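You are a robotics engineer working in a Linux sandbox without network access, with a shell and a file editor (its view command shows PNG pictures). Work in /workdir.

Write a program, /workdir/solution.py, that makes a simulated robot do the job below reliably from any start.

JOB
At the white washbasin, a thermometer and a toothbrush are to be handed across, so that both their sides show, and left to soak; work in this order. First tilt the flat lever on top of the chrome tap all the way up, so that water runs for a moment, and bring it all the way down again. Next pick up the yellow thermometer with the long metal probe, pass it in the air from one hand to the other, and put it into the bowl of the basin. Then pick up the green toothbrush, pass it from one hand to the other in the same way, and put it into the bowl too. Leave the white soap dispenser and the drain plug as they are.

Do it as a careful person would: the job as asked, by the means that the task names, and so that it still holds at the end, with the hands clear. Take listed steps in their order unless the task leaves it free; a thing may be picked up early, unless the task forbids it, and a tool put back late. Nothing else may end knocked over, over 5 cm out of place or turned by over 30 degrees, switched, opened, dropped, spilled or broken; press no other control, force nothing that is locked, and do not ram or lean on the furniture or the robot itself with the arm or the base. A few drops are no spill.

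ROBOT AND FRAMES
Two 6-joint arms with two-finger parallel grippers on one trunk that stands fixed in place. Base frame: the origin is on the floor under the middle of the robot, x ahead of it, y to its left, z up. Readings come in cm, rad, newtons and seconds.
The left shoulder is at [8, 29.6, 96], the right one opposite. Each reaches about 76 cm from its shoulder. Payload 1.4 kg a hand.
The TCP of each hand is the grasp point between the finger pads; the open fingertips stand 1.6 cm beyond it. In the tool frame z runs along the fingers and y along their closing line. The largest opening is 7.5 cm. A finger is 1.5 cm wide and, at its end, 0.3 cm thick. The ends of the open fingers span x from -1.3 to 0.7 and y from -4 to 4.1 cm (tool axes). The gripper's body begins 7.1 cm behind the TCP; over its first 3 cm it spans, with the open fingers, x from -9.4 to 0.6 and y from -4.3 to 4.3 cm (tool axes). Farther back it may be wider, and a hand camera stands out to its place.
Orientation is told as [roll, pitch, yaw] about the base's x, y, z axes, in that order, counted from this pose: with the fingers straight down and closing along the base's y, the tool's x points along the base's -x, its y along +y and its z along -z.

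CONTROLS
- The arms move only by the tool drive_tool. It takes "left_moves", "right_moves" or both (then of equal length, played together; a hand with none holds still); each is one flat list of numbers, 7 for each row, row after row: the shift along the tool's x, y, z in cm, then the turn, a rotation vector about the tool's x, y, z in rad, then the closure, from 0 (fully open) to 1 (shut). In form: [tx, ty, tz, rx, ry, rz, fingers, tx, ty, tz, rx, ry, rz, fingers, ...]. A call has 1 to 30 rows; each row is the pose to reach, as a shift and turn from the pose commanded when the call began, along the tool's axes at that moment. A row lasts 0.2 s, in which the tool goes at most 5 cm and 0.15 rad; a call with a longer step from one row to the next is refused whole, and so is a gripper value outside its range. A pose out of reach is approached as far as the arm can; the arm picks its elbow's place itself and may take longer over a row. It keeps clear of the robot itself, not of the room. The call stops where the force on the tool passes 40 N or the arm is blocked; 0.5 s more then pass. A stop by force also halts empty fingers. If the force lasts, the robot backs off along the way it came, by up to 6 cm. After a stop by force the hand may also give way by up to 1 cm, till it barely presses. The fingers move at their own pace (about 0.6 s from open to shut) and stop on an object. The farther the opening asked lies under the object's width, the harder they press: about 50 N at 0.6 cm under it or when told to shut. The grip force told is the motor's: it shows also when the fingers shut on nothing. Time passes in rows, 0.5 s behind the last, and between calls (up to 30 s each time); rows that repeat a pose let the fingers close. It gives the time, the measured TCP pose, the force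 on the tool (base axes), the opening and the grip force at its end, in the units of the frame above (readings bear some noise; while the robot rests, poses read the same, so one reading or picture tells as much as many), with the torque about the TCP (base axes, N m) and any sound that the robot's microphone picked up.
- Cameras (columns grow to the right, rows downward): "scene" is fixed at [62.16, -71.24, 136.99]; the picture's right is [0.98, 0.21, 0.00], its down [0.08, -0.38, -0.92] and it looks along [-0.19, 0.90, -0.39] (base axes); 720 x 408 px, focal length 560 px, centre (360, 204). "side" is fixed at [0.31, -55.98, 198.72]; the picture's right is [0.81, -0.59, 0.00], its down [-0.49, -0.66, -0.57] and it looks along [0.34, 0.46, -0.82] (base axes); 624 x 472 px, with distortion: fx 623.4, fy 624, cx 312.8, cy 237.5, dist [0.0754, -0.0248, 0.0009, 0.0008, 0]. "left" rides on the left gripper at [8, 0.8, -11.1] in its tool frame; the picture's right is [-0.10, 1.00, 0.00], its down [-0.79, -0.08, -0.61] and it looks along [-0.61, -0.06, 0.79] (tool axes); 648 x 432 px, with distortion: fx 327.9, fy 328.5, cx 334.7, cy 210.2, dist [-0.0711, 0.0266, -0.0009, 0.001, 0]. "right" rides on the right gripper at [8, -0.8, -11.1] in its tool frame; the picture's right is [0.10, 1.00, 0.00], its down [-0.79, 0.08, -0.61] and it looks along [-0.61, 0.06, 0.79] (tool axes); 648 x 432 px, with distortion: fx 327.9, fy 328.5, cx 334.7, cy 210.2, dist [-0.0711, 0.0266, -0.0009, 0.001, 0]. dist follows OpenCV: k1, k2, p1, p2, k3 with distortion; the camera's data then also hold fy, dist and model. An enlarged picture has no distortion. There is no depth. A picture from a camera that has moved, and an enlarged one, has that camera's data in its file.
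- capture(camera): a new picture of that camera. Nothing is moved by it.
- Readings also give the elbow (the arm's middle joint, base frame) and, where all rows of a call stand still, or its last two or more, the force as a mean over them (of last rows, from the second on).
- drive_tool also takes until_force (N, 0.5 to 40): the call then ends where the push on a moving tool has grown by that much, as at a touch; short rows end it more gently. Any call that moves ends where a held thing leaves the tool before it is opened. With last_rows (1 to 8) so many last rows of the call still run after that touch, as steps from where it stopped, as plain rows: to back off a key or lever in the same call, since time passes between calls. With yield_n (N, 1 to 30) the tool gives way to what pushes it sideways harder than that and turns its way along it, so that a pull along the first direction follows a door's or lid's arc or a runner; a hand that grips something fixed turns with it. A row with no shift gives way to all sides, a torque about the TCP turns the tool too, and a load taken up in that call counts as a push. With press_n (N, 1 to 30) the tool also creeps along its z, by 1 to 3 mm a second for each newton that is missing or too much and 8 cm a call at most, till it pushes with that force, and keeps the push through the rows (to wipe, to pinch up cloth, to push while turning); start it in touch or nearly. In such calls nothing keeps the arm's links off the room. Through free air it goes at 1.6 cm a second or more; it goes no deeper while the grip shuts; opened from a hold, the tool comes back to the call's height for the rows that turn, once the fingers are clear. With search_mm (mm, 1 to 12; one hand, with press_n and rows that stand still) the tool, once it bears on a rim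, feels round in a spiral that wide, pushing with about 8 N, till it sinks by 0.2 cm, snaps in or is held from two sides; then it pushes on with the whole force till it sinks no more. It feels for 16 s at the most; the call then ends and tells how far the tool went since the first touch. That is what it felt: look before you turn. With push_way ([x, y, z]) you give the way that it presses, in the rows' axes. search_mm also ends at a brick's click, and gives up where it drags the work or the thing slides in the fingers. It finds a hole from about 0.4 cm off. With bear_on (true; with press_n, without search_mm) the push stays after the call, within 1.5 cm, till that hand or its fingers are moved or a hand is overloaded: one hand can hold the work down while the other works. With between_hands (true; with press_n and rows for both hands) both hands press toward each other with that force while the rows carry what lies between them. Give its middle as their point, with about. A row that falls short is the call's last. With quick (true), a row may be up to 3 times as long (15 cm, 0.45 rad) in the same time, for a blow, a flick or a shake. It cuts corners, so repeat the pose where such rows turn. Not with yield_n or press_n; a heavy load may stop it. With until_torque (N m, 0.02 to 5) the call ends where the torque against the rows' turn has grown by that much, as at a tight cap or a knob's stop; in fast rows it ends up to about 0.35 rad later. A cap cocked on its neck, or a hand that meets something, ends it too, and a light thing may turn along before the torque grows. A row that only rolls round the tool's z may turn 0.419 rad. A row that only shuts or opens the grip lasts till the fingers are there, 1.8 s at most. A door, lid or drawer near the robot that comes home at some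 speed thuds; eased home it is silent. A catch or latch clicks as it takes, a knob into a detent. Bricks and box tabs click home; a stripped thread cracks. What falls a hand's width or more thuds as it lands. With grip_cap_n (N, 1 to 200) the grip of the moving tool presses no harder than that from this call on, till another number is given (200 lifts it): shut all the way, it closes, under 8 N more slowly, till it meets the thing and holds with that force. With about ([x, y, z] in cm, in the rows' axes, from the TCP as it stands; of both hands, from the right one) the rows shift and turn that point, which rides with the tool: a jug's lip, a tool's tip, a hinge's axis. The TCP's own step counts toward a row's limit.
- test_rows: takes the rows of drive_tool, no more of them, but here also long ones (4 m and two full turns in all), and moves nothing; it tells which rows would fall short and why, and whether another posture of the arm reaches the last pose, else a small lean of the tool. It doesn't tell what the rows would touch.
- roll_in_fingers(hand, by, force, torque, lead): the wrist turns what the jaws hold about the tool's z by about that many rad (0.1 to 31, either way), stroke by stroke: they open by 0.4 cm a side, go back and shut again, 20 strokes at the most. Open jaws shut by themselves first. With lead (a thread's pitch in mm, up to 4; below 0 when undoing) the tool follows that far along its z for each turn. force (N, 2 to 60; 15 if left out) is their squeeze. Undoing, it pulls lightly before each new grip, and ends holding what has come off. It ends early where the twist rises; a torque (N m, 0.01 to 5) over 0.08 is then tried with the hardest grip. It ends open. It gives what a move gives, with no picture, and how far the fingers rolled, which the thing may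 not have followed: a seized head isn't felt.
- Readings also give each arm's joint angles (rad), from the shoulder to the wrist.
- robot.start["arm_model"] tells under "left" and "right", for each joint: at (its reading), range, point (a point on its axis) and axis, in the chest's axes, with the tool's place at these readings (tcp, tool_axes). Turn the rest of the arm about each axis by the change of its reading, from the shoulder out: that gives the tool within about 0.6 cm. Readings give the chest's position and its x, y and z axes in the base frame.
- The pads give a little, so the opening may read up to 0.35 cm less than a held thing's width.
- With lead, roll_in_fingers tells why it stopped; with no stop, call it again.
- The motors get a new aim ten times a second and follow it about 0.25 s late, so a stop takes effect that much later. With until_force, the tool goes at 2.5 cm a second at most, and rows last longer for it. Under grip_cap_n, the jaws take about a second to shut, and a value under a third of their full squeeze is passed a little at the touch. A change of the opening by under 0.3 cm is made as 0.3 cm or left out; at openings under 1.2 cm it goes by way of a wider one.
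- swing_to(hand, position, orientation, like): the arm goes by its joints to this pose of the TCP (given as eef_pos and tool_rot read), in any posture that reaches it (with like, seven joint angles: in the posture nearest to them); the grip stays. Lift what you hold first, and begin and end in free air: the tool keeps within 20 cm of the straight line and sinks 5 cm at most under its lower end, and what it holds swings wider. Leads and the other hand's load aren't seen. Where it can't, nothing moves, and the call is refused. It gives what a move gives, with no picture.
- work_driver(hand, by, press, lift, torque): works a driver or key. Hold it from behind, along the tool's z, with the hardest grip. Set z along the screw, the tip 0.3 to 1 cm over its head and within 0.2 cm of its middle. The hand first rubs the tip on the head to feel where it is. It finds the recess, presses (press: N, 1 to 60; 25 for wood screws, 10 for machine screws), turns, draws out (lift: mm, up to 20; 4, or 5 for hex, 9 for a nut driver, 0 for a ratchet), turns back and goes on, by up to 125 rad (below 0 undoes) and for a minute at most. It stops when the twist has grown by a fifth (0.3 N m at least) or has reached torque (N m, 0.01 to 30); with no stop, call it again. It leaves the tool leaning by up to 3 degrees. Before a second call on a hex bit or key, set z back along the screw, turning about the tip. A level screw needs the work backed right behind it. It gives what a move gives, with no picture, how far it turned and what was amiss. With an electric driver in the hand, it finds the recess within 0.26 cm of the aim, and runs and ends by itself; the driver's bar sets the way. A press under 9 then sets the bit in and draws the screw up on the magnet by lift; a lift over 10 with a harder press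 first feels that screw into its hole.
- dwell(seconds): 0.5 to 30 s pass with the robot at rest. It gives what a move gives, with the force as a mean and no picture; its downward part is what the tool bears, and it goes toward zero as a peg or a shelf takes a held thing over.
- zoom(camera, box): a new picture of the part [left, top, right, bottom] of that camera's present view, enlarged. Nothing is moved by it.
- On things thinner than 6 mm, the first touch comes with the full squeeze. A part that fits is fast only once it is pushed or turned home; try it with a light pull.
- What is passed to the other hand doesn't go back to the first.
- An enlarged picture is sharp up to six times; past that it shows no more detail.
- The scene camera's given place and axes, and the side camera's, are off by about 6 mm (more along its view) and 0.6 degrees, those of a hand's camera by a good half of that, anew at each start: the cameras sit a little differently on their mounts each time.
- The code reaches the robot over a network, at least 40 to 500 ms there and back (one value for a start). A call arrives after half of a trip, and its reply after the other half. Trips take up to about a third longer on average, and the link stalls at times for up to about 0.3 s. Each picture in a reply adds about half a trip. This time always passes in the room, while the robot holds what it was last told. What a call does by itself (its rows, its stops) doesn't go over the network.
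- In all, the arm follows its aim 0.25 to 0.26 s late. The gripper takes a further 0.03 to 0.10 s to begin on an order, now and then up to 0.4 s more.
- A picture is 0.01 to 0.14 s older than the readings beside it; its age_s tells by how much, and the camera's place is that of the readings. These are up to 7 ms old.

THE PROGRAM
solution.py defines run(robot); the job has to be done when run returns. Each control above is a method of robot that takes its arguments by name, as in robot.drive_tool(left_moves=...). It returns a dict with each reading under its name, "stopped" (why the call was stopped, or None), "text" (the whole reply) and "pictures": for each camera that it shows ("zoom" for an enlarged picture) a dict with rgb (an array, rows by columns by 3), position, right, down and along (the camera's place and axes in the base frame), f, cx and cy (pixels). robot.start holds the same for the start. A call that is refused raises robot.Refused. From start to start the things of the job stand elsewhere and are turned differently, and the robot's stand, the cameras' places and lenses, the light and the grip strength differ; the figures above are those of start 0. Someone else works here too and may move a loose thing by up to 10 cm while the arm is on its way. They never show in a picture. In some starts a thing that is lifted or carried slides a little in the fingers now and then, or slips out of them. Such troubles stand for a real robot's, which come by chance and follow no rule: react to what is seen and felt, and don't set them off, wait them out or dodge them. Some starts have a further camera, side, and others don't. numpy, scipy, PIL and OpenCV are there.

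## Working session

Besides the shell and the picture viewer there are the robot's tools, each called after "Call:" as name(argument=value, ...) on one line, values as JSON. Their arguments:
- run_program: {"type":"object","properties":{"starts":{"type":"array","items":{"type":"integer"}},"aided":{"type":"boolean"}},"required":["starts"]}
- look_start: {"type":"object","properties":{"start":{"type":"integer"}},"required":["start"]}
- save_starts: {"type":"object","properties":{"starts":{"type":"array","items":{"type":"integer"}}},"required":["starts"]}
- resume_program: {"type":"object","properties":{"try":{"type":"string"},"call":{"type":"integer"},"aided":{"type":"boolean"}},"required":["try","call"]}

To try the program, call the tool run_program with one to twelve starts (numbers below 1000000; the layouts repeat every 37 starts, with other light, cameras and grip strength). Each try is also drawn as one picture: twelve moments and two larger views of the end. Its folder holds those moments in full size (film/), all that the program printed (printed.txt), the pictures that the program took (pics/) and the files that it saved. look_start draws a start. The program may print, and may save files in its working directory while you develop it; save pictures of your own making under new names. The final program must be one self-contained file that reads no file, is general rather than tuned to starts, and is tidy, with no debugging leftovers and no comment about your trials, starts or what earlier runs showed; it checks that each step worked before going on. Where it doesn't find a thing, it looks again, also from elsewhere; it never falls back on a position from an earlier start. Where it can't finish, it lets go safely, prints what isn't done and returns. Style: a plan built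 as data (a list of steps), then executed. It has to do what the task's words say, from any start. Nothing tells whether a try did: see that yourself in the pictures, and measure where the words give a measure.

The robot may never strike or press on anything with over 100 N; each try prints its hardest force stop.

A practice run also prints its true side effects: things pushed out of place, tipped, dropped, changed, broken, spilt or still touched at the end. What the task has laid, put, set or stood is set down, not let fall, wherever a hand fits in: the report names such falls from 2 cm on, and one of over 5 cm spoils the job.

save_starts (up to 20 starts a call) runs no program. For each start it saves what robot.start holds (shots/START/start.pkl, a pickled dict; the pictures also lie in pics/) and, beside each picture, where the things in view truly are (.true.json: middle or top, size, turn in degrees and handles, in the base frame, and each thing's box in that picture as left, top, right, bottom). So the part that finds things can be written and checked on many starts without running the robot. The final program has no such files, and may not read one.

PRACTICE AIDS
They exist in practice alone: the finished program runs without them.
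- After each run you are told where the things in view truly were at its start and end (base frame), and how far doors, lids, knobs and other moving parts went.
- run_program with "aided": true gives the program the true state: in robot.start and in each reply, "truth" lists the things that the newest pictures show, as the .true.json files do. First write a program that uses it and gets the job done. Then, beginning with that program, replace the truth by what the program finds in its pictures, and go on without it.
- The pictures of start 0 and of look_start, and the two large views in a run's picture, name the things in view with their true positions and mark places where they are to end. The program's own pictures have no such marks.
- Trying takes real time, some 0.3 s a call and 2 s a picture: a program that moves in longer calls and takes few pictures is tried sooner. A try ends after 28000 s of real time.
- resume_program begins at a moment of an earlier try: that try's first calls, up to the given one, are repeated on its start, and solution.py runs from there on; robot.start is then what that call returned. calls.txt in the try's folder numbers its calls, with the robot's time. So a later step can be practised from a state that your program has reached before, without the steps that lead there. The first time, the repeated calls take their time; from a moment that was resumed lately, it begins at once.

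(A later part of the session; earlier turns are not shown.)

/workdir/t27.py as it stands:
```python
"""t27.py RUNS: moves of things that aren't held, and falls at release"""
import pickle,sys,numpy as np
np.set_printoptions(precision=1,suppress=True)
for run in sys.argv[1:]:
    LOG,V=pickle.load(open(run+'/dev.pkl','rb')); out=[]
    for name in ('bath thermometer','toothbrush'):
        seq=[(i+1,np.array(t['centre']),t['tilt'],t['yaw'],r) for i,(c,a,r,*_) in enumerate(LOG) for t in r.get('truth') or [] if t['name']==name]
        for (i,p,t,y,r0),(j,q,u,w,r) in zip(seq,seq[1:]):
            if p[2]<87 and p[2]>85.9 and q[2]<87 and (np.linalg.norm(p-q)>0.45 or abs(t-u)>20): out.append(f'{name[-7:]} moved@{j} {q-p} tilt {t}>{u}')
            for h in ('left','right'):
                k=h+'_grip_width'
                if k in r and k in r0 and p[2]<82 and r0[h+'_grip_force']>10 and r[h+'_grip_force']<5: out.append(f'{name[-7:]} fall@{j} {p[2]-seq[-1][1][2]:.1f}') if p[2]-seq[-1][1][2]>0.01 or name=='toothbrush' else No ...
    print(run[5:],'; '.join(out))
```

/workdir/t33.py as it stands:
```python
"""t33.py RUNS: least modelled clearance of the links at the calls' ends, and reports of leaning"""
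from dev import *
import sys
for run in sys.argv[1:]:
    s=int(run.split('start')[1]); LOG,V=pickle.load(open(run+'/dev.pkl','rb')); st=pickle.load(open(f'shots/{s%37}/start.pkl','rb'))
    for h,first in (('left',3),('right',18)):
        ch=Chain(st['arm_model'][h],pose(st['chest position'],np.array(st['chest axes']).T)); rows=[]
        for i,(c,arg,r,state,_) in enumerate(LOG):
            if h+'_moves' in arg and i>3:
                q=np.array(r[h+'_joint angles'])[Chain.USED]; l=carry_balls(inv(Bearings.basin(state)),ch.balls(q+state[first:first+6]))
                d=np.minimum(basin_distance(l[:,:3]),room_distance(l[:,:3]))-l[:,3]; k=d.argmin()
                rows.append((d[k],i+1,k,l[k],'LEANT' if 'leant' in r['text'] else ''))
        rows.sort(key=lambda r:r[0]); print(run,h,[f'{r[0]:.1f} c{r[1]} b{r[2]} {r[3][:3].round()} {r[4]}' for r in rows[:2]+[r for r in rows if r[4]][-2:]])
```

```bash
cd /workdir; python3 t27.py runs/014_* 2>&1 | cut -c1-200; python3 t33.py runs/014_* 2>&1 | cut -c1-200
```

```text
014_start128 mometer fall@59 1.0; thbrush moved@72 [-0.3 -0.4  0. ] tilt 0>1; thbrush fall@96 1.3
014_start131 mometer fall@58 0.2; thbrush fall@93 0.6
014_start132 mometer fall@57 0.9; thbrush fall@92 0.6
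014_start133 mometer fall@64 0.5; thbrush fall@101 0.3
014_start136 mometer fall@58 1.2; thbrush fall@94 0.6
014_start137 mometer fall@56 0.4; thbrush fall@91 0.8
014_start139 mometer fall@122 1.5; thbrush fall@162 -2.4
014_start140 mometer fall@57 0.7; thbrush fall@94 0.4
014_start142 mometer fall@57 1.4; thbrush moved@90 [ 3.1 -2.5 -6.1] tilt 175>179; thbrush fall@96 0.0
014_start143 mometer fall@54 1.2; thbrush fall@90 0.0
014_start144 mometer fall@55 0.9; thbrush fall@89 0.4
014_start145 mometer moved@32 [0.4 0.3 0. ] tilt 1>3; mometer fall@55 0.6; thbrush moved@25 [ 5.5 -2.9  0. ] tilt 0>3; thbrush moved@30 [-0.8 -1.  -0.3] tilt 3>97; thbrush moved@66 [-0.4 -0.5  0.1] ti
runs/014_start128 left ['1.4 c25 b10 [ -8.  26. 118.] ', '1.9 c23 b13 [ -8.  28. 118.] ']
runs/014_start128 right ['2.3 c86 b11 [-38.  -1.  92.] ', '2.4 c83 b11 [-38.  -1.  92.] ']
runs/014_start131 left ['1.4 c31 b15 [  0.  25. 108.] ', '1.4 c33 b15 [  0.  24. 107.] ']
runs/014_start131 right ['2.0 c56 b15 [-19.   6.  98.] ', '2.1 c54 b15 [-19.   6.  98.] ']
runs/014_start132 left ['1.6 c30 b15 [  0.  12. 107.] ', '1.7 c32 b15 [ -0.  12. 107.] ']
runs/014_start132 right ['2.9 c56 b15 [-20.  -6.  97.] ', '2.9 c57 b15 [-20.  -6.  97.] ']
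runs/014_start133 left ['2.1 c26 b13 [ -9.  27. 118.] ', '2.4 c33 b15 [ -1.  26. 110.] ']
runs/014_start133 right ['2.4 c55 b11 [-38.   2.  92.] ', '2.5 c60 b15 [-20.  -5.  98.] ']
runs/014_start136 left ['2.1 c23 b13 [ -9.  27. 118.] ', '2.3 c33 b15 [ -1.  18. 110.] ']
runs/014_start136 right ['2.9 c53 b15 [-19.   7. 100.] ', '3.1 c55 b15 [-19.   8.  98.] ']
runs/014_start137 left ['1.7 c33 b15 [ -0.  23. 111.] ', '1.8 c31 b15 [ -0.  21. 108.] ']
runs/014_start137 right ['2.0 c52 b15 [-17.   7.  99.] ', '2.1 c44 b11 [-39.   0.  92.] ']
runs/014_start139 left ['1.8 c98 b15 [ -0.  19. 107.] ', '1.9 c97 b15 [ -0.  19. 107.] ']
runs/014_start139 right ['0.6 c162 b15 [-10.   7.  97.] ', '0.7 c161 b15 [-10.   7.  97.] ']
runs/014_start140 left ['1.2 c31 b15 [  0.  14. 108.] ', '1.3 c33 b15 [  0.  14. 107.] ']
runs/014_start140 right ['2.0 c93 b15 [-12.   8.  98.] ', '2.1 c94 b15 [-12.   8.  99.] ']
runs/014_start142 left ['0.8 c31 b15 [  1.  16. 107.] ', '0.9 c32 b15 [  1.  16. 107.] ']
runs/014_start142 right ['1.5 c96 b15 [-10.   8.  98.] ', '1.6 c95 b15 [-10.   8.  98.] ']
runs/014_start143 left ['1.4 c25 b10 [ -7.  26. 117.] ', '1.4 c31 b15 [  0.  12. 107.] ']
runs/014_start143 right ['2.0 c53 b15 [-20.  -2.  97.] ', '2.0 c54 b15 [-20.  -2.  97.] ']
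runs/014_start144 left ['1.4 c25 b11 [ -6.  18. 117.] ', '1.5 c23 b13 [ -8.  27. 118.] ']
runs/014_start144 right ['2.2 c89 b15 [-15.   9.  98.] ', '2.2 c88 b15 [-15.   9.  98.] ']
runs/014_start145 left ['1.3 c31 b15 [  0.  21. 107.] ', '1.3 c30 b15 [  0.  21. 108.] ']
runs/014_start145 right ['1.4 c89 b15 [-15.   8.  98.] ', '1.5 c88 b15 [-15.   8.  98.] ']
```

```bash
cd /workdir && awk '/STEP look_over/{f=1} /STEP lay_in_bowl thermometer/{exit} f' runs/014_start145/dbg.txt | cut -c1-170; awk '/STEP pick_up toothbrush/{f=1} f' runs/014_start145/dbg.txt | cut -c1-170; cat pv.py; python3 pv.py runs/014_start145 25 27 30 35
```

```text
STEP look_over call 17 t 33.8
  grip 19 right 7.5 -> 7.49 0.1 at [-33.11  -0.11 105.94] moved [ 0.03  0.06 -0.  ] F [-0.4  0.4 -2.3]
  look 20 right 12346 54 at [-33.06  -0.03 106.  ] step [-0.08  0.09 -0.02] [-0.2  0.1 -0.2]
    spot thermometer [ 0.6 22.1 86.3] -95 v2.1 err [0.32 0.2  0.06] yaw -1 tilt 1
    spot toothbrush [-3.9 21.1 86.2] -90 v3.0 err [ 0.46  0.53 -0.3 ] yaw -1 tilt 0
  look 22 left 0235 37 at [-8.69 35.42 95.65] step [0.56 0.3  0.1 ] [2.6 1.9 3.2]
    spot toothbrush [-4.5 20.3 86.3] -88 v3.8 err [ 0.01 -0.29 -0.3 ] yaw 1 tilt 0
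  look 24 left 0123 31 at [-4.89 22.08 96.21] step [0.11 0.21 0.17] [-0.3 -0.4  1.1]
    spot thermometer [ 0.2 21.4 86.4] -94 v2.3 err [ 0.   -0.49 -0.05] yaw 0 tilt 1
    spot toothbrush [-4.5 20.2 86.3] -89 v4.6 err [-0.08 -0.4  -0.31] yaw 0 tilt 0
STEP pick_up thermometer call 24 t 50.0
  plan_pick 0.9s ('[ 1.3 -0.2  1.3] x[-0.84 -0.07 -0.54] z[ 0.52  0.17 -0.83]', np.float64(4.8))
  look 26 left 023 33 at [-1.24 23.11 92.18] step [-0.1  -0.37  0.2 ] [0.1 0.2 0.1]
    spot thermometer [ 0.3 21.8 86.4] -94 v3.4 err [ 0.05 -0.07  0.02] yaw -0 tilt 1
    spot toothbrush [-2.6 14.5 86.3] -90 v0.9 err [ 0.01 -0.19 -0.32] yaw -1 tilt 3
  look 29 left 023 33 at [-0.28 21.95 90.01] step [-0.13 -0.02  0.2 ] [0.2 0.2 0. ]
    spot thermometer [ 0.2 21.8 86.4] -94 v4.5 err [ 0.   -0.16 -0.01] yaw -0 tilt 1
    spot toothbrush [-2.6 14.5 86.3] -90 v1.5 err [-0.11 -0.22 -0.29] yaw -1 tilt 3
  close_in left True
  grip 32 left 1.9 -> 2.5 59.5 at [-0.33 20.49 87.34] moved [-0.29  0.02 -0.15] F [-3.1  5.3  1.9]
  take_up left True
  look 34 left 023 35 at [-1.36 22.61 90.45] step [0.02 0.02 0.05] [-0.  0. -0.]
    fit hand 1.00 [ 0.03 -0.05 -0.04] [-2.  2. -0.] err [-0.05 -0.17  0.01] yaw -1 tilt 3
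STEP pass_across thermometer call 34 t 66.0
  plan_pass 0.2s [-18.4   7.   92.2] x[-0.97  0.16  0.17] z[-0.18 -0.98 -0.11]
  look 37 left 0467 31 at [-17.78   6.91  91.1 ] step [-0.82  0.48  0.19] [-3.7 -0.4 -0.7]
    fit hand 1.00 [-0.16 -0.04  0.05] [ 3.  0. -0.] err [-0.1   0.26  0.23] yaw -1 tilt 87
  look 39 right 267 33 at [-28.02   6.15  92.74] step [-0.12  0.13  0.  ] [0.2 0.5 0.3]
    fit offer 0.98 [-0.01  0.   -0.38] [-0. -2.  1.] err [-0.28  0.12  0.22] yaw 1 tilt 87
  look 41 right  0 at [-25.14   6.79  92.51] step [0. 0. 0.] [0. 0. 0.]
    fit offer 0.98 [ 0.27 -0.   -0.09] [-0. -1.  1.] err [0.12 0.09 0.19] yaw 0 tilt 87
  look 43 right  0 at [-21.43   8.44  92.06] step [-0.01  0.    0.02] [ 0.  0. -0.]
    fit offer 0.97 [ 0.64 -0.13  0.21] [-1. -0.  1.] err [ 0.51 -0.07  0.13] yaw -0 tilt 87
  grip 44 right 1.9 -> 2.5 58.9 at [-21.36   8.39  92.01] moved [ 0.07 -0.05 -0.05] F [-2.1 -0.4  2.1]
  grip 45 left 5.0 -> 5.02 0.2 at [-17.72   6.87  91.16] moved [ 0.02 -0.06  0.28] F [-1.1 -1.1  2.9]
  grip 47 right 0 -> 2.5 59.2 at [-21.35   8.5   91.81] moved [ 0.01  0.1  -0.18] F [-2.   1.4  2.6]
STEP pick_up toothbrush call 57 t 128.0
  grip 59 right 7.5 -> 7.49 0.1 at [-33.05  -0.02 106.07] moved [-0.09  0.04 -0.05] F [ 1.  -0.4 -2.1]
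  plan_pick 0.8s ('[-3.4 -0.1  1.2] x[-0.84  0.06 -0.54] z[ 0.54  0.09 -0.83]', np.float64(3.2))
  look 61 left 023 33 at [-3.18 21.13 92.6 ] step [-0.1  -0.06 -0.1 ] [ 0.3 -0.1  0.1]
    spot thermometer [-24.7   2.5  76.9] -91 v7.4 err [-0.13 -0.51 -0.2 ] yaw -1 tilt 175
    spot toothbrush [-3.8 13.9 86.3] -89 v2.6 err [ 0.04 -0.64  0.01] yaw 0 tilt 97
  look 63 left 023 34 at [-4.11 19.01 89.83] step [0.13 0.22 0.19] [0.1 0.1 0.1]
    spot thermometer [-24.6   2.9  76.9] -92 v8.1 err [-0.04 -0.19 -0.16] yaw -2 tilt 175
    spot toothbrush [-3.8 14.  86.3] -89 v3.6 err [ 0.02 -0.54  0.02] yaw -0 tilt 97
  close_in left True
  grip 66 left 0 -> 1.02 60.3 at [-4.54 17.29 87.43] moved [-0.42  0.04 -0.04] F [-3.   7.   2.9]
  take_up left True
  look 68 left 023 40 at [-6.53 18.48 90.51] step [0.05 0.07 0.04] [ 0.1  0.1 -0. ]
    fit hand 0.81 [-0.54 -0.05  0.1 ] [-4.  2. -0.] err [-0.01  0.13 -0.03] yaw -2 tilt 92
STEP pass_across toothbrush call 68 t 150.0
  plan_pass 0.2s [-21.3   9.6  93.1] x[-0.98  0.13  0.18] z[-0.15 -0.98 -0.12]
  look 70 left 0467 42 at [-21.18   9.5   92.76] step [-0.11 -0.01  0.12] [-0.4 -0.1 -0.1]
    fit hand 0.80 [-0.77  0.04 -0.02] [-1.  4. -0.] err [-1.05  0.55  0.1 ] yaw -7 tilt 13
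  look 72 right 0267 41 at [-25.18   3.36  92.5 ] step [-0.24  0.32  0.34] [-0.   0.  -0.4]
    fit offer 1.00 [ 0.57  0.03 -0.59] [ -0. -10.   0.] err [-0.81  0.12 -0.02] yaw 3 tilt 13
  look 75 right  0 at [-21.69   3.5   91.81] step [0. 0. 0.] [0. 0. 0.]
    fit offer 1.00 [ 0.22  0.08 -0.92] [  0. -11.  -0.] err [-1.24  0.19  0.05] yaw 4 tilt 13
  look 77 right  0 at [-19.01   5.05  91.64] step [-0.01 -0.    0.01] [-0.  0. -0.]
    fit offer 0.97 [ 1.07 -0.1   0.07] [-0. -8.  0.] err [-0.    0.17 -0.06] yaw 2 tilt 13
  grip 78 right 0 -> 1.02 59.9 at [-18.96   4.99  91.58] moved [ 0.05 -0.06 -0.05] F [-2.5  0.3  1.1]
  grip 79 left 3.5 -> 3.55 0.0 at [-21.2    9.56  92.73] moved [0.03 0.01 0.2 ] F [-1.3  0.4  2.1]
  grip 81 right 0 -> 1.02 60.0 at [-18.94   4.98  91.5 ] moved [ 0.02 -0.01 -0.08] F [-2.2  1.4  1.7]
STEP lay_in_bowl toothbrush call 81 t 177.1
  grip 83 left 7.5 -> 7.49 0.1 at [-8.97 34.92 96.35] moved [-0.03 -0.01  0.17] F [ 1.4 -2.3 -0.3]
  look 84 right 016 28 at [-19.3    5.02  91.86] step [ 0.28  0.32 -0.33] [ 0.4 -0.6  0.5]
    fit hand 0.94 [-0.16  0.01  0.05] [ 1. -0. -1.] err [-0.52  0.28  0.36] yaw 1 tilt 14
  plan_lay 2.7s [-19.5   8.   76.8] x[ 0.71 -0.71  0.02] z[-0.01  0.01  1.  ]
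  look 86 right 02 17 at [-18.5    6.64  82.07] step [-0.01 -0.1   0.08] [ 0.2  0.1 -0.2]
    fit hand 0.95 [ 0.02 -0.    0.04] [ 1.  0. -0.] err [-0.31  0.49  0.43] yaw 0 tilt 91
    spot thermometer [-24.4   3.1  77.2] -91 v8.3 err [0.25 0.09 0.24] yaw -1 tilt 175
  grip 89 right 2.5 -> 2.53 0.0 at [-18.34   6.6   78.23] moved [-0.13 -0.06 -0.45] F [-0.3  0.4  2.4]
  look 91 right 02 20 at [-20.2    8.27  84.42] step [0.02 0.   0.02] [ 0.   0.1 -0. ]
    spot thermometer [-24.4   3.   77.1] -91 v8.5 err [ 0.15 -0.03  0.21] yaw -1 tilt 175
    spot toothbrush [-19.6   7.5  76.9] -49 v3.9 err [0.02 0.03 0.12] yaw -1 tilt 80
STEP stand_back call 91 t 204.4
  grip 93 right 7.5 -> 7.49 0.2 at [-33.11   0.05 105.97] moved [-0.07  0.05  0.04] F [ 0.8  0.9 -1.5]
END 93 210.7
"""pv.py RUN call... : pictures with the fitted things drawn in -> v/a.png"""
from dev import *
import sys
run=sys.argv[1]; want=[int(a) for a in sys.argv[2:]]; ims=[]; L=[]; th=the_things()
def draw(im,v,t,f,col):
    a,b,c=t.half
    for z in (-c,c): poly(im,v.pixels(carry(f,[[-a,-b,z],[a,-b,z],[a,b,z],[-a,b,z]])),col,True)
    poly(im,v.pixels(carry(f,[[a,0,0],[a+t.tail[0],0,0]])),col)
for v in devviews(run):
    if v.d['call'] not in want: continue
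    im=show(v)
    for n,t in th.items():
        for o in t.outlines(v):
            for p in o[::4]: dot(im,p,(0,0,255),.4)
    if v.d.get('fit'):
        n,g,f=v.d['fit']; draw(im,v,th[n],g if f is None else f,(255,0,255) if f is None else (255,128,0))
    else:
        for n,(p,h) in v.d['things'].items():
            if p is not None: draw(im,v,th[n],p,(255,255,0))
    ims.append(im); L.append(f"{v.d['call']} {v.d['hand']}")
montage(ims,3 if len(ims)>4 else 2,'v/a.png',.85 if len(ims)>4 else 1,L)Traceback (most recent call last):
  File "/workdir/pv.py", line 21, in <module>
    montage(ims,3 if len(ims)>4 else 2,'v/a.png',.85 if len(ims)>4 else 1,L)
    ~~~~~~~^^^^^^^^^^^^^^^^^^^^^^^^^^^^^^^^^^^^^^^^^^^^^^^^^^^^^^^^^^^^^^^^^
  File "/workdir/mont.py", line 10, in montage
    h=max(i.shape[0] for i in ims); w=max(i.shape[1] for i in ims)
ValueError: max() iterable argument is empty
```

View /workdir/v/a.png

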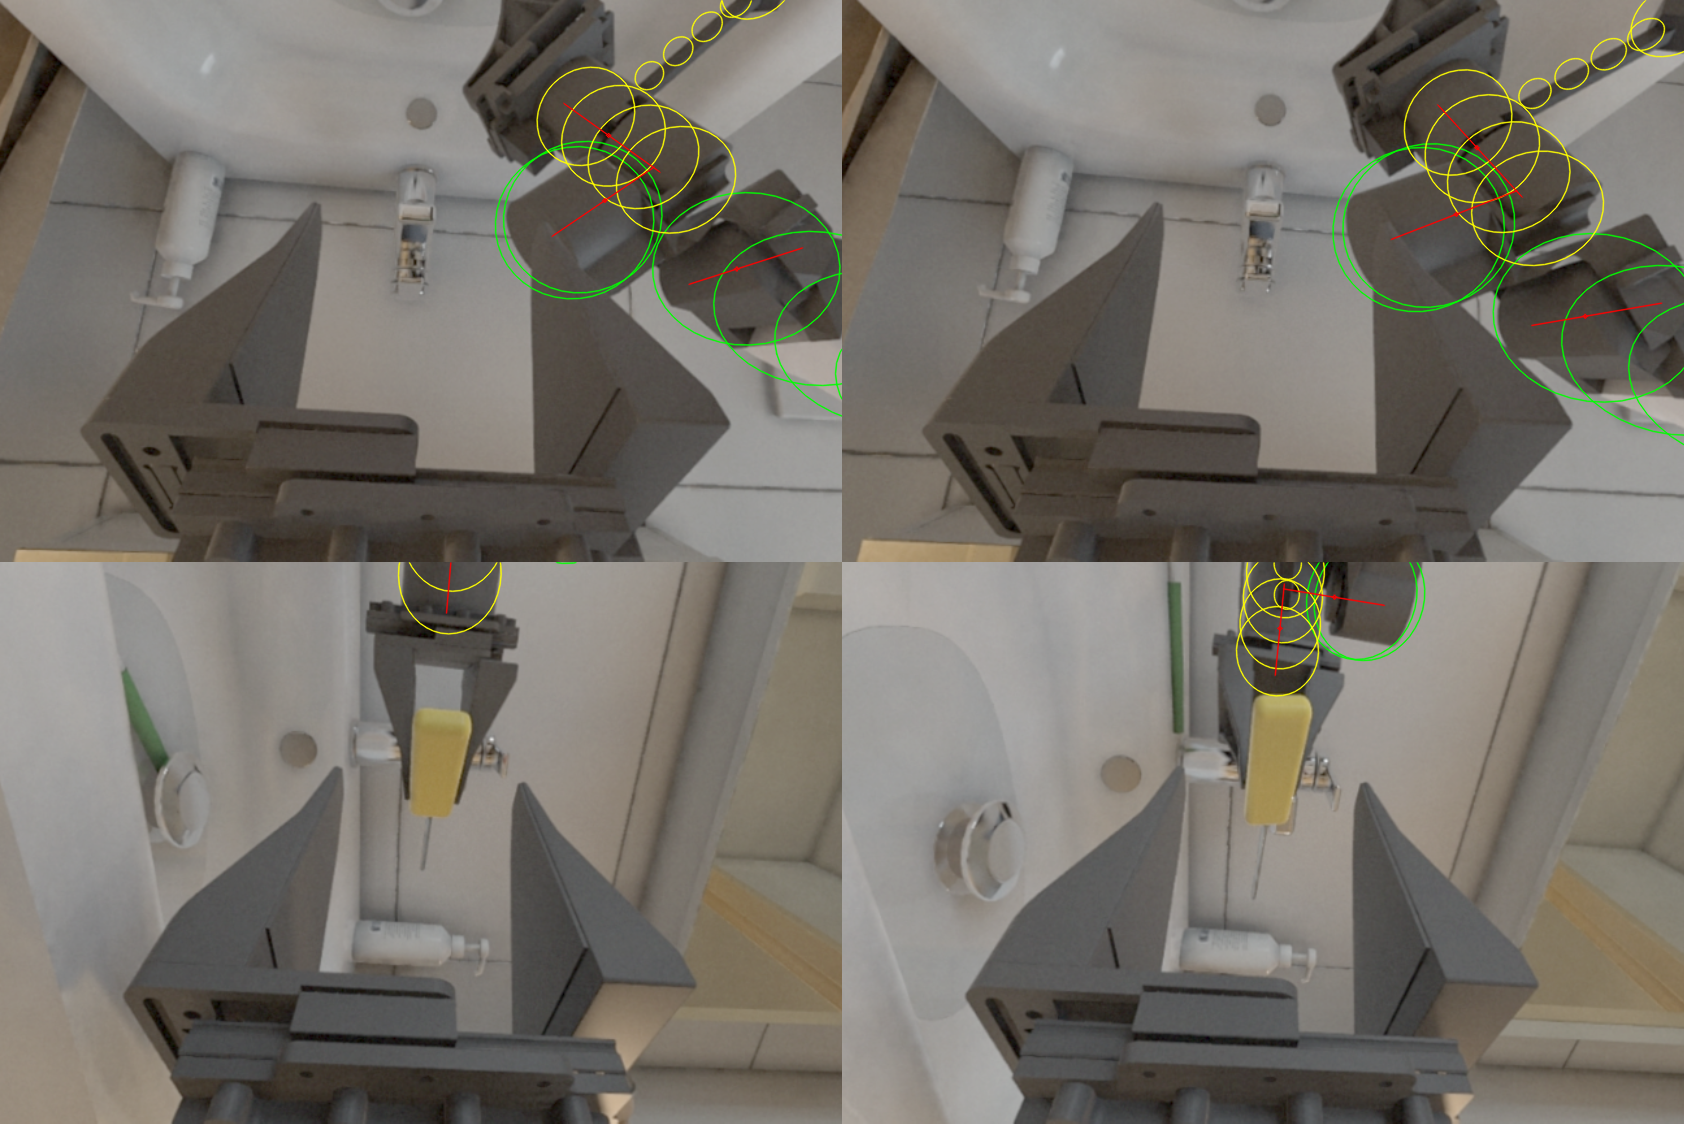

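```bash
cd /workdir && ls && wc -l src/* && cat build.sh
```

```text
__pycache__
ba.pkl
base.py
build.sh
cr.py
dev.py
devtail.py
dry.py
e1.py
e2.py
e3.py
ed.py
fits.pkl
gm.py
grid.py
hv.py
lib.py
mont.py
o.txt
o1.txt
o2.txt
pics
pv.py
runs
shots
solution.py
src
src_v1
src_v2
src_v3
start0
summ.py
t1.py
t10.py
t11.py
t12.py
t13.py
t14.py
t15.py
t16.py
t17.py
t18.py
t19.py
t2.py
t20.py
t21.py
t22.py
t23.py
t24.py
t25.py
t26.py
t27.py
t28.py
t29.py
t3.py
t30.py
t31.py
t32.py
t33.py
t34.py
t35.py
t36.py
t37.py
t38.py
t39.py
t4.py
t40.py
t41.py
t42.py
t43.py
t44.py
t45.py
t46.py
t47.py
t48.py
t49.py
t5.py
t50.py
t6.py
t7.py
t8.py
t9.py
v
views.pkl
x1.py
x2.py
x3.py
x4.py
x5.py
  118 src/a_geom.py
   44 src/b_world.py
  116 src/c_arm.py
  149 src/d_view.py
  137 src/e_locate.py
  320 src/f_hand.py
  171 src/g_things.py
  109 src/h_tap.py
  182 src/i_pick.py
  174 src/j_pass.py
   57 src/k_run.py
 1577 total
#!/bin/sh
# build.sh [extra files]: the program, with development tails if given
cd /workdir; cat src/[a-y]_*.py "$@" > solution.py; python3 -m py_compile solution.py
```

```bash
cd /workdir && cat src/a_geom.py src/b_world.py src/c_arm.py
```

```text
"""Run the tap for a moment, then hand the thermometer and the toothbrush across and lay them in the bowl.

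Lengths are in cm. Poses are 4 x 4 matrices. The work is planned in the basin's frame: its origin is on the
floor under the tap, its x points at the wall, its y to the left and its z up. The hand cameras find that frame,
and the true pose of each hand in it, from the overflow, the plug, the rim and the tile joints.
"""
import collections
import contextlib
import functools
import itertools

import cv2
import numpy as np
from scipy import ndimage
from scipy.optimize import least_squares
from scipy.spatial.distance import cdist
from scipy.spatial.transform import Rotation

X, Y, Z = np.eye(3)
DEG = np.pi / 180


# ---------------------------------------------------------------- geometry

def unit(v):
    v = np.asarray(v, float)
    return v / np.linalg.norm(v)


def rot(vector):
    return cv2.Rodrigues(np.asarray(vector, float))[0]


def rotvec(matrix):
    return Rotation.from_matrix(matrix).as_rotvec()


def pose(place=(0, 0, 0), axes=np.eye(3)):
    out = np.eye(4)
    out[:3, :3], out[:3, 3] = axes, place
    return out


def twist(six):
    """The pose that is shifted by the first three numbers and turned by the last three."""
    return pose(six[:3], rot(six[3:]))


def untwist(frame):
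    return np.r_[frame[:3, 3], rotvec(frame[:3, :3])]


def inv(frame):
    return pose(-frame[:3, 3] @ frame[:3, :3], frame[:3, :3].T)


def carry(frame, points):
    return np.asarray(points, float) @ frame[:3, :3].T + frame[:3, 3]


def shifted(frame, by):
    return pose(frame[:3, 3] + by, frame[:3, :3])


def backed(tool, by):
    """A tool's pose, drawn back along its fingers."""
    return shifted(tool, -by * tool[:3, 2])


def axes_from(z, x):
    """Axes with this z, and with their x as near to the given one as can be."""
    z = unit(z)
    x = unit(np.asarray(x, float) - z * (z @ np.asarray(x, float)))
    return np.c_[x, np.cross(z, x), z]


def angle_about(axis, a, b):
    """The turn about an axis that brings one vector round to another."""
    return np.arctan2(np.linalg.det([axis, a, b]), a @ b - (a @ axis) * (b @ axis))


def between(a, b, share):
    turn = rotvec(a[:3, :3].T @ b[:3, :3])
    return pose(a[:3, 3] + share * (b[:3, 3] - a[:3, 3]), a[:3, :3] @ rot(share * turn))


def apart(a, b):
    """Distance and angle between two poses."""
    return np.linalg.norm(a[:3, 3] - b[:3, 3]), np.linalg.norm(rotvec(a[:3, :3].T @ b[:3, :3]))


def box_distance(points, low, high):
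    out = np.maximum(np.subtract(low, points), points - high)
    return np.linalg.norm(np.maximum(out, 0), axis=-1) + np.minimum(out.max(-1), 0)


def post_distance(points, x, y, radius, top):
    out = np.stack([np.hypot(points[..., 0] - x, points[..., 1] - y) - radius, points[..., 2] - top], -1)
    return np.linalg.norm(np.maximum(out, 0), axis=-1) + np.minimum(out.max(-1), 0)


def rod(start, end, radius, count):
    """Balls (x, y, z, radius) along a line."""
    return np.c_[np.linspace(start, end, count), np.full(count, radius)]


def carry_balls(frame, balls):
    return np.c_[carry(frame, balls[:, :3]), balls[:, 3]]


def ball_gaps(a, b):
    """For each of the first balls, its gap to the nearest of the others."""
    return (cdist(a[:, :3], b[:, :3]) - b[:, 3]).min(1) - a[:, 3]


def lack(gaps, wanted):
    """A cost for gaps that are smaller than wanted: 1 for each that is just closed."""
    return np.sum(np.maximum(0, 1 - np.divide(gaps, wanted)) ** 2)
# ---------------------------------------------------------------- the washbasin's shape, in its own frame

BASIN_AHEAD = [68.0, 1.0, 45 * DEG]  # where the robot first looks for the tap: its x, y and turn in the base frame
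DECK = 85.7
WALL = 5.83
RIM_LOW, RIM_HIGH = np.array([-38.5, -30.1]), np.array([WALL, 29.4])
BOWL_MIDDLE, BOWL_HALF, BOWL_DEPTH = np.array([-19.8, -0.3]), np.array([14.6, 24.0]), 10.3
BOWL_PROFILE = np.array([[0, 75.4], [0.3, 75.65], [0.45, 75.9], [0.58, 76.35], [0.68, 77.15], [0.79, 78.1], [0.926, 82.3], [1, DECK]])
PLUG, PLUG_RADIUS = np.array([-17.66, -2.0, 77.7]), 3.25
PLUG_CAP = np.array([PLUG + rot(k * np.pi / 8 * Z) @ edge for k in range(16) for edge in (PLUG_RADIUS * X - 0.3 * Z, 2 * X + 0.7 * Z)])
LEVER_PIVOT, LEVER_TIP, LEVER_TRAVEL = np.array([1.3, 0.0, 100.0]), np.array([-8.3, 0.0, 101.0]), 28 * DEG
SPOUT = ([-14.0, -2.3, 94.6], [0, 2.3, 97.6])
LEVER = ([-8.4, -1.3, 100.6], [0, 1.3, 101.4])
CABINET = ([-4.8, -32, 122.7], [20, 31.2, 220])
FLUSH_PLATE = ([3.8, 45, 94], [20, 72, 113])
TOWEL = ([-45, -80, 0], [20, -31, 115])
DISPENSER_ZONE = ([-5, -30, 80], [20, -13, 105.5])
CARRY_ZONE = ([-30, -18, 70], [6, 26, 98])


def bowl_radius(points):
    """0 in the middle of the bowl, 1 on its edge."""
    return ((np.abs(points[..., :2] - BOWL_MIDDLE) / BOWL_HALF) ** 4).sum(-1) ** 0.25


def surface_height(points):
    return np.interp(bowl_radius(points), *BOWL_PROFILE.T)


def basin_distance(points):
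    height = surface_height(points)
    slope = np.hypot(surface_height(points + 0.3 * X) - height, surface_height(points + 0.3 * Y) - height) / 0.3
    above = (points[..., 2] - height) / np.hypot(1, slope)
    return np.maximum(above, box_distance(points, [*RIM_LOW, 0], [*RIM_HIGH, DECK]))


def room_distance(points):
    """Distance to all that is fixed, but for the basin itself."""
    boxes = SPOUT, LEVER, CABINET, FLUSH_PLATE, TOWEL, DISPENSER_ZONE
    return np.min([WALL - points[..., 0], post_distance(points, 0, 0, 2.35, 101.6),
                   post_distance(points, 0, 0, 2.8, DECK + 0.7), post_distance(points, *PLUG[:2], PLUG_RADIUS, PLUG[2] + 0.7),
                   *(box_distance(points, *box) for box in boxes)], axis=0)


# ---------------------------------------------------------------- the arm's shape and kinematics

FINGER_TIP = 1.6
FULL_OPENING = 7.5
FINGER_PROFILE = np.array([  # along the tool's z: z, the back edge's x, thickness
    [1.6, -0.65, 0.3], [0.4, -1.8, 0.5], [-1.0, -3.2, 0.8], [-2.5, -4.7, 1.25], [-4.0, -6.4, 1.85],
    [-5.0, -8.5, 2.3], [-5.8, -9.4, 2.7], [-7.2, -9.4, 2.7]])
FINGER_EDGE = 0.65


def finger_points(opening, sign):
    points = [(x, sign * (opening / 2 + y), z) for z, back, thick in FINGER_PROFILE for y in (0, thick)
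              for x in np.linspace(back, FINGER_EDGE, 2 + int(-back / 2.5))]
    return np.array(points)


def finger_gap(tool, other):
    """How far the fingers of two hands that close along one line keep from each other."""
    z = np.linspace(-4, FINGER_TIP, 29)
    outline = np.r_[np.c_[np.interp(z, *FINGER_PROFILE[::-1, :2].T), 0 * z, z, 0 * z], np.c_[0 * z + FINGER_EDGE, 0 * z, z, 0 * z]]
    return ball_gaps(carry_balls(tool, outline), carry_balls(other, outline)).min()


def gripper_hulls(opening):
    body = np.array(list(itertools.product((-9.4, FINGER_EDGE), (-4.5, 4.5), (-7, -9))))
    return [finger_points(opening, 1), finger_points(opening, -1), body]


@functools.lru_cache(maxsize=64)
def gripper_balls(opening, side):
    """The hand in its tool frame; the camera sits off the middle, towards the hand's own side."""
    fingers = np.r_[finger_points(opening, 1), finger_points(opening, -1)]
    plate = [(x, y, -8.1, 1.0) for x in np.linspace(-8.4, -0.4, 4) for y in np.linspace(-3.3, 3.3, 4)]
    return np.r_[np.c_[fingers, np.zeros(len(fingers))], plate, rod([-4.4, 0, -11], [-4.4, 0, -18], 3.0, 4),
                 rod([0, 0, -12], [7, 0.8 * side, -12], 0.8, 4), [[8.6, 0.8 * side, -12.1, 1.9]]]


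class Chain:
    """The six joints of one arm, in the base frame."""
    USED = [0, 1, 3, 4, 5, 6]
    HUB = [-4.4, 0, -16.6]  # where the last two axes meet, in the tool's frame

    def __init__(self, model, chest):
        self.home = np.array(model["at"])[self.USED]
        self.low, self.high = np.array(model["range"])[self.USED].T
        self.points = carry(chest, np.array(model["point"])[self.USED])
        self.axes = np.array([chest[:3, :3] @ unit(model["axis"][i]) for i in self.USED])
        self.tool = chest @ pose(model["tcp"], axes_from(model["tool_axes"][2], model["tool_axes"][0]))
        shoulder, elbow, wrist = self.points[1:4]
        self.low[2] = self.home[2] - abs(angle_about(self.axes[2], elbow - shoulder, wrist - elbow))  # the stretched elbow
        outward = unit(np.cross(wrist - elbow, self.axes[2]))
        outward *= np.sign(outward @ (elbow - shoulder))
        hub = carry(self.tool, self.HUB)
        motor = hub + 6.5 * unit(self.points[4] - hub)
        self.link_balls = [(1, rod(shoulder, elbow, 4.0, 5)), (2, rod(elbow + 5 * outward, wrist, 4.3, 7)), (3, rod(wrist, motor, 4.2, 4))]

    def links(self, q):
        frames, frame = [], np.eye(4)
        for point, axis, angle in zip(self.points, self.axes, q - self.home):
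            turn = rot(axis * angle)
            frame = frame @ pose(point - turn @ point, turn)
            frames.append(frame)
        return frames

    def forward(self, q):
        return self.links(q)[-1] @ self.tool

    def jacobian(self, q):
        """The tool's pose, and its shift and turn (base axes) for each joint's radian."""
        frames = np.array(self.links(q))
        tool = frames[-1] @ self.tool
        axes = np.einsum("nij,nj->ni", frames[:, :3, :3], self.axes)
        points = np.einsum("nij,nj->ni", frames[:, :3, :3], self.points) + frames[:, :3, 3]
        return tool, np.r_[np.cross(axes, tool[:3, 3] - points).T, axes.T]

    def rough(self, goal):
        """The joint angles for a tool pose, as if the axes were exactly parallel or square to each other."""
        axes, (post, shoulder, elbow, wrist) = self.axes, self.points[:4]
        hub, motion = carry(self.tool, self.HUB), goal @ inv(self.tool)
        swing = angle_about(axes[0], hub - post, carry(motion, hub) - post)
        motion = pose(post, rot(-swing * axes[0])) @ pose(-post) @ motion
        last = motion[:3, :3] @ axes[5]
        fifth = np.cross(axes[1], last) * np.sign(np.linalg.det(axes[[1, 5, 4]]))
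        pitch = angle_about(axes[1], axes[4], fifth)
        yaw = angle_about(unit(fifth), rot(pitch * axes[1]) @ axes[5], last)
        roll = angle_about(last, fifth, motion[:3, :3] @ axes[4])
        reach = carry(motion, hub) + rot(pitch * axes[1]) @ (wrist - hub) - shoulder
        upper, fore = elbow - shoulder, wrist - elbow
        cosine = (reach @ reach - upper @ upper - fore @ fore) / (2 * np.linalg.norm(upper) * np.linalg.norm(fore))
        bent = angle_about(axes[1], upper, fore)
        bend = np.sign(bent) * np.arccos(np.clip(cosine, -1, 1)) - bent
        raised = angle_about(axes[1], upper + rot(bend * axes[1]) @ fore, reach)
        turns = np.array([swing, raised, bend, pitch - raised - bend, yaw, roll]) * np.sign(np.r_[1, axes[1:4] @ axes[1], 1, 1])
        return self.home + (turns + np.pi) % (2 * np.pi) - np.pi

    def inverse(self, goal, offsets, margin=0.07):
        """The joint readings that reach the goal when the joints stand off by the offsets, or None."""
        q = self.rough(goal) - offsets
        for _ in range(6):
            if self.leeway(q).min() < -0.1:
                break
            tool, jacobian = self.jacobian(q + offsets)
            miss = np.r_[goal[:3, 3] - tool[:3, 3], cv2.Rodrigues(goal[:3, :3] @ tool[:3, :3].T)[0].ravel()]
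            if np.linalg.norm(miss[:3]) + 20 * np.linalg.norm(miss[3:]) < 0.01:
                return q if self.leeway(q).min() > margin else None
            q = q + np.clip(np.linalg.lstsq(jacobian, miss, rcond=None)[0], -0.3, 0.3)
        return None

    def leeway(self, q):
        return np.minimum(q - self.low, self.high - q)

    def balls(self, q):
        frames = self.links(q)
        return np.concatenate([carry_balls(frames[i], balls) for i, balls in self.link_balls])
```

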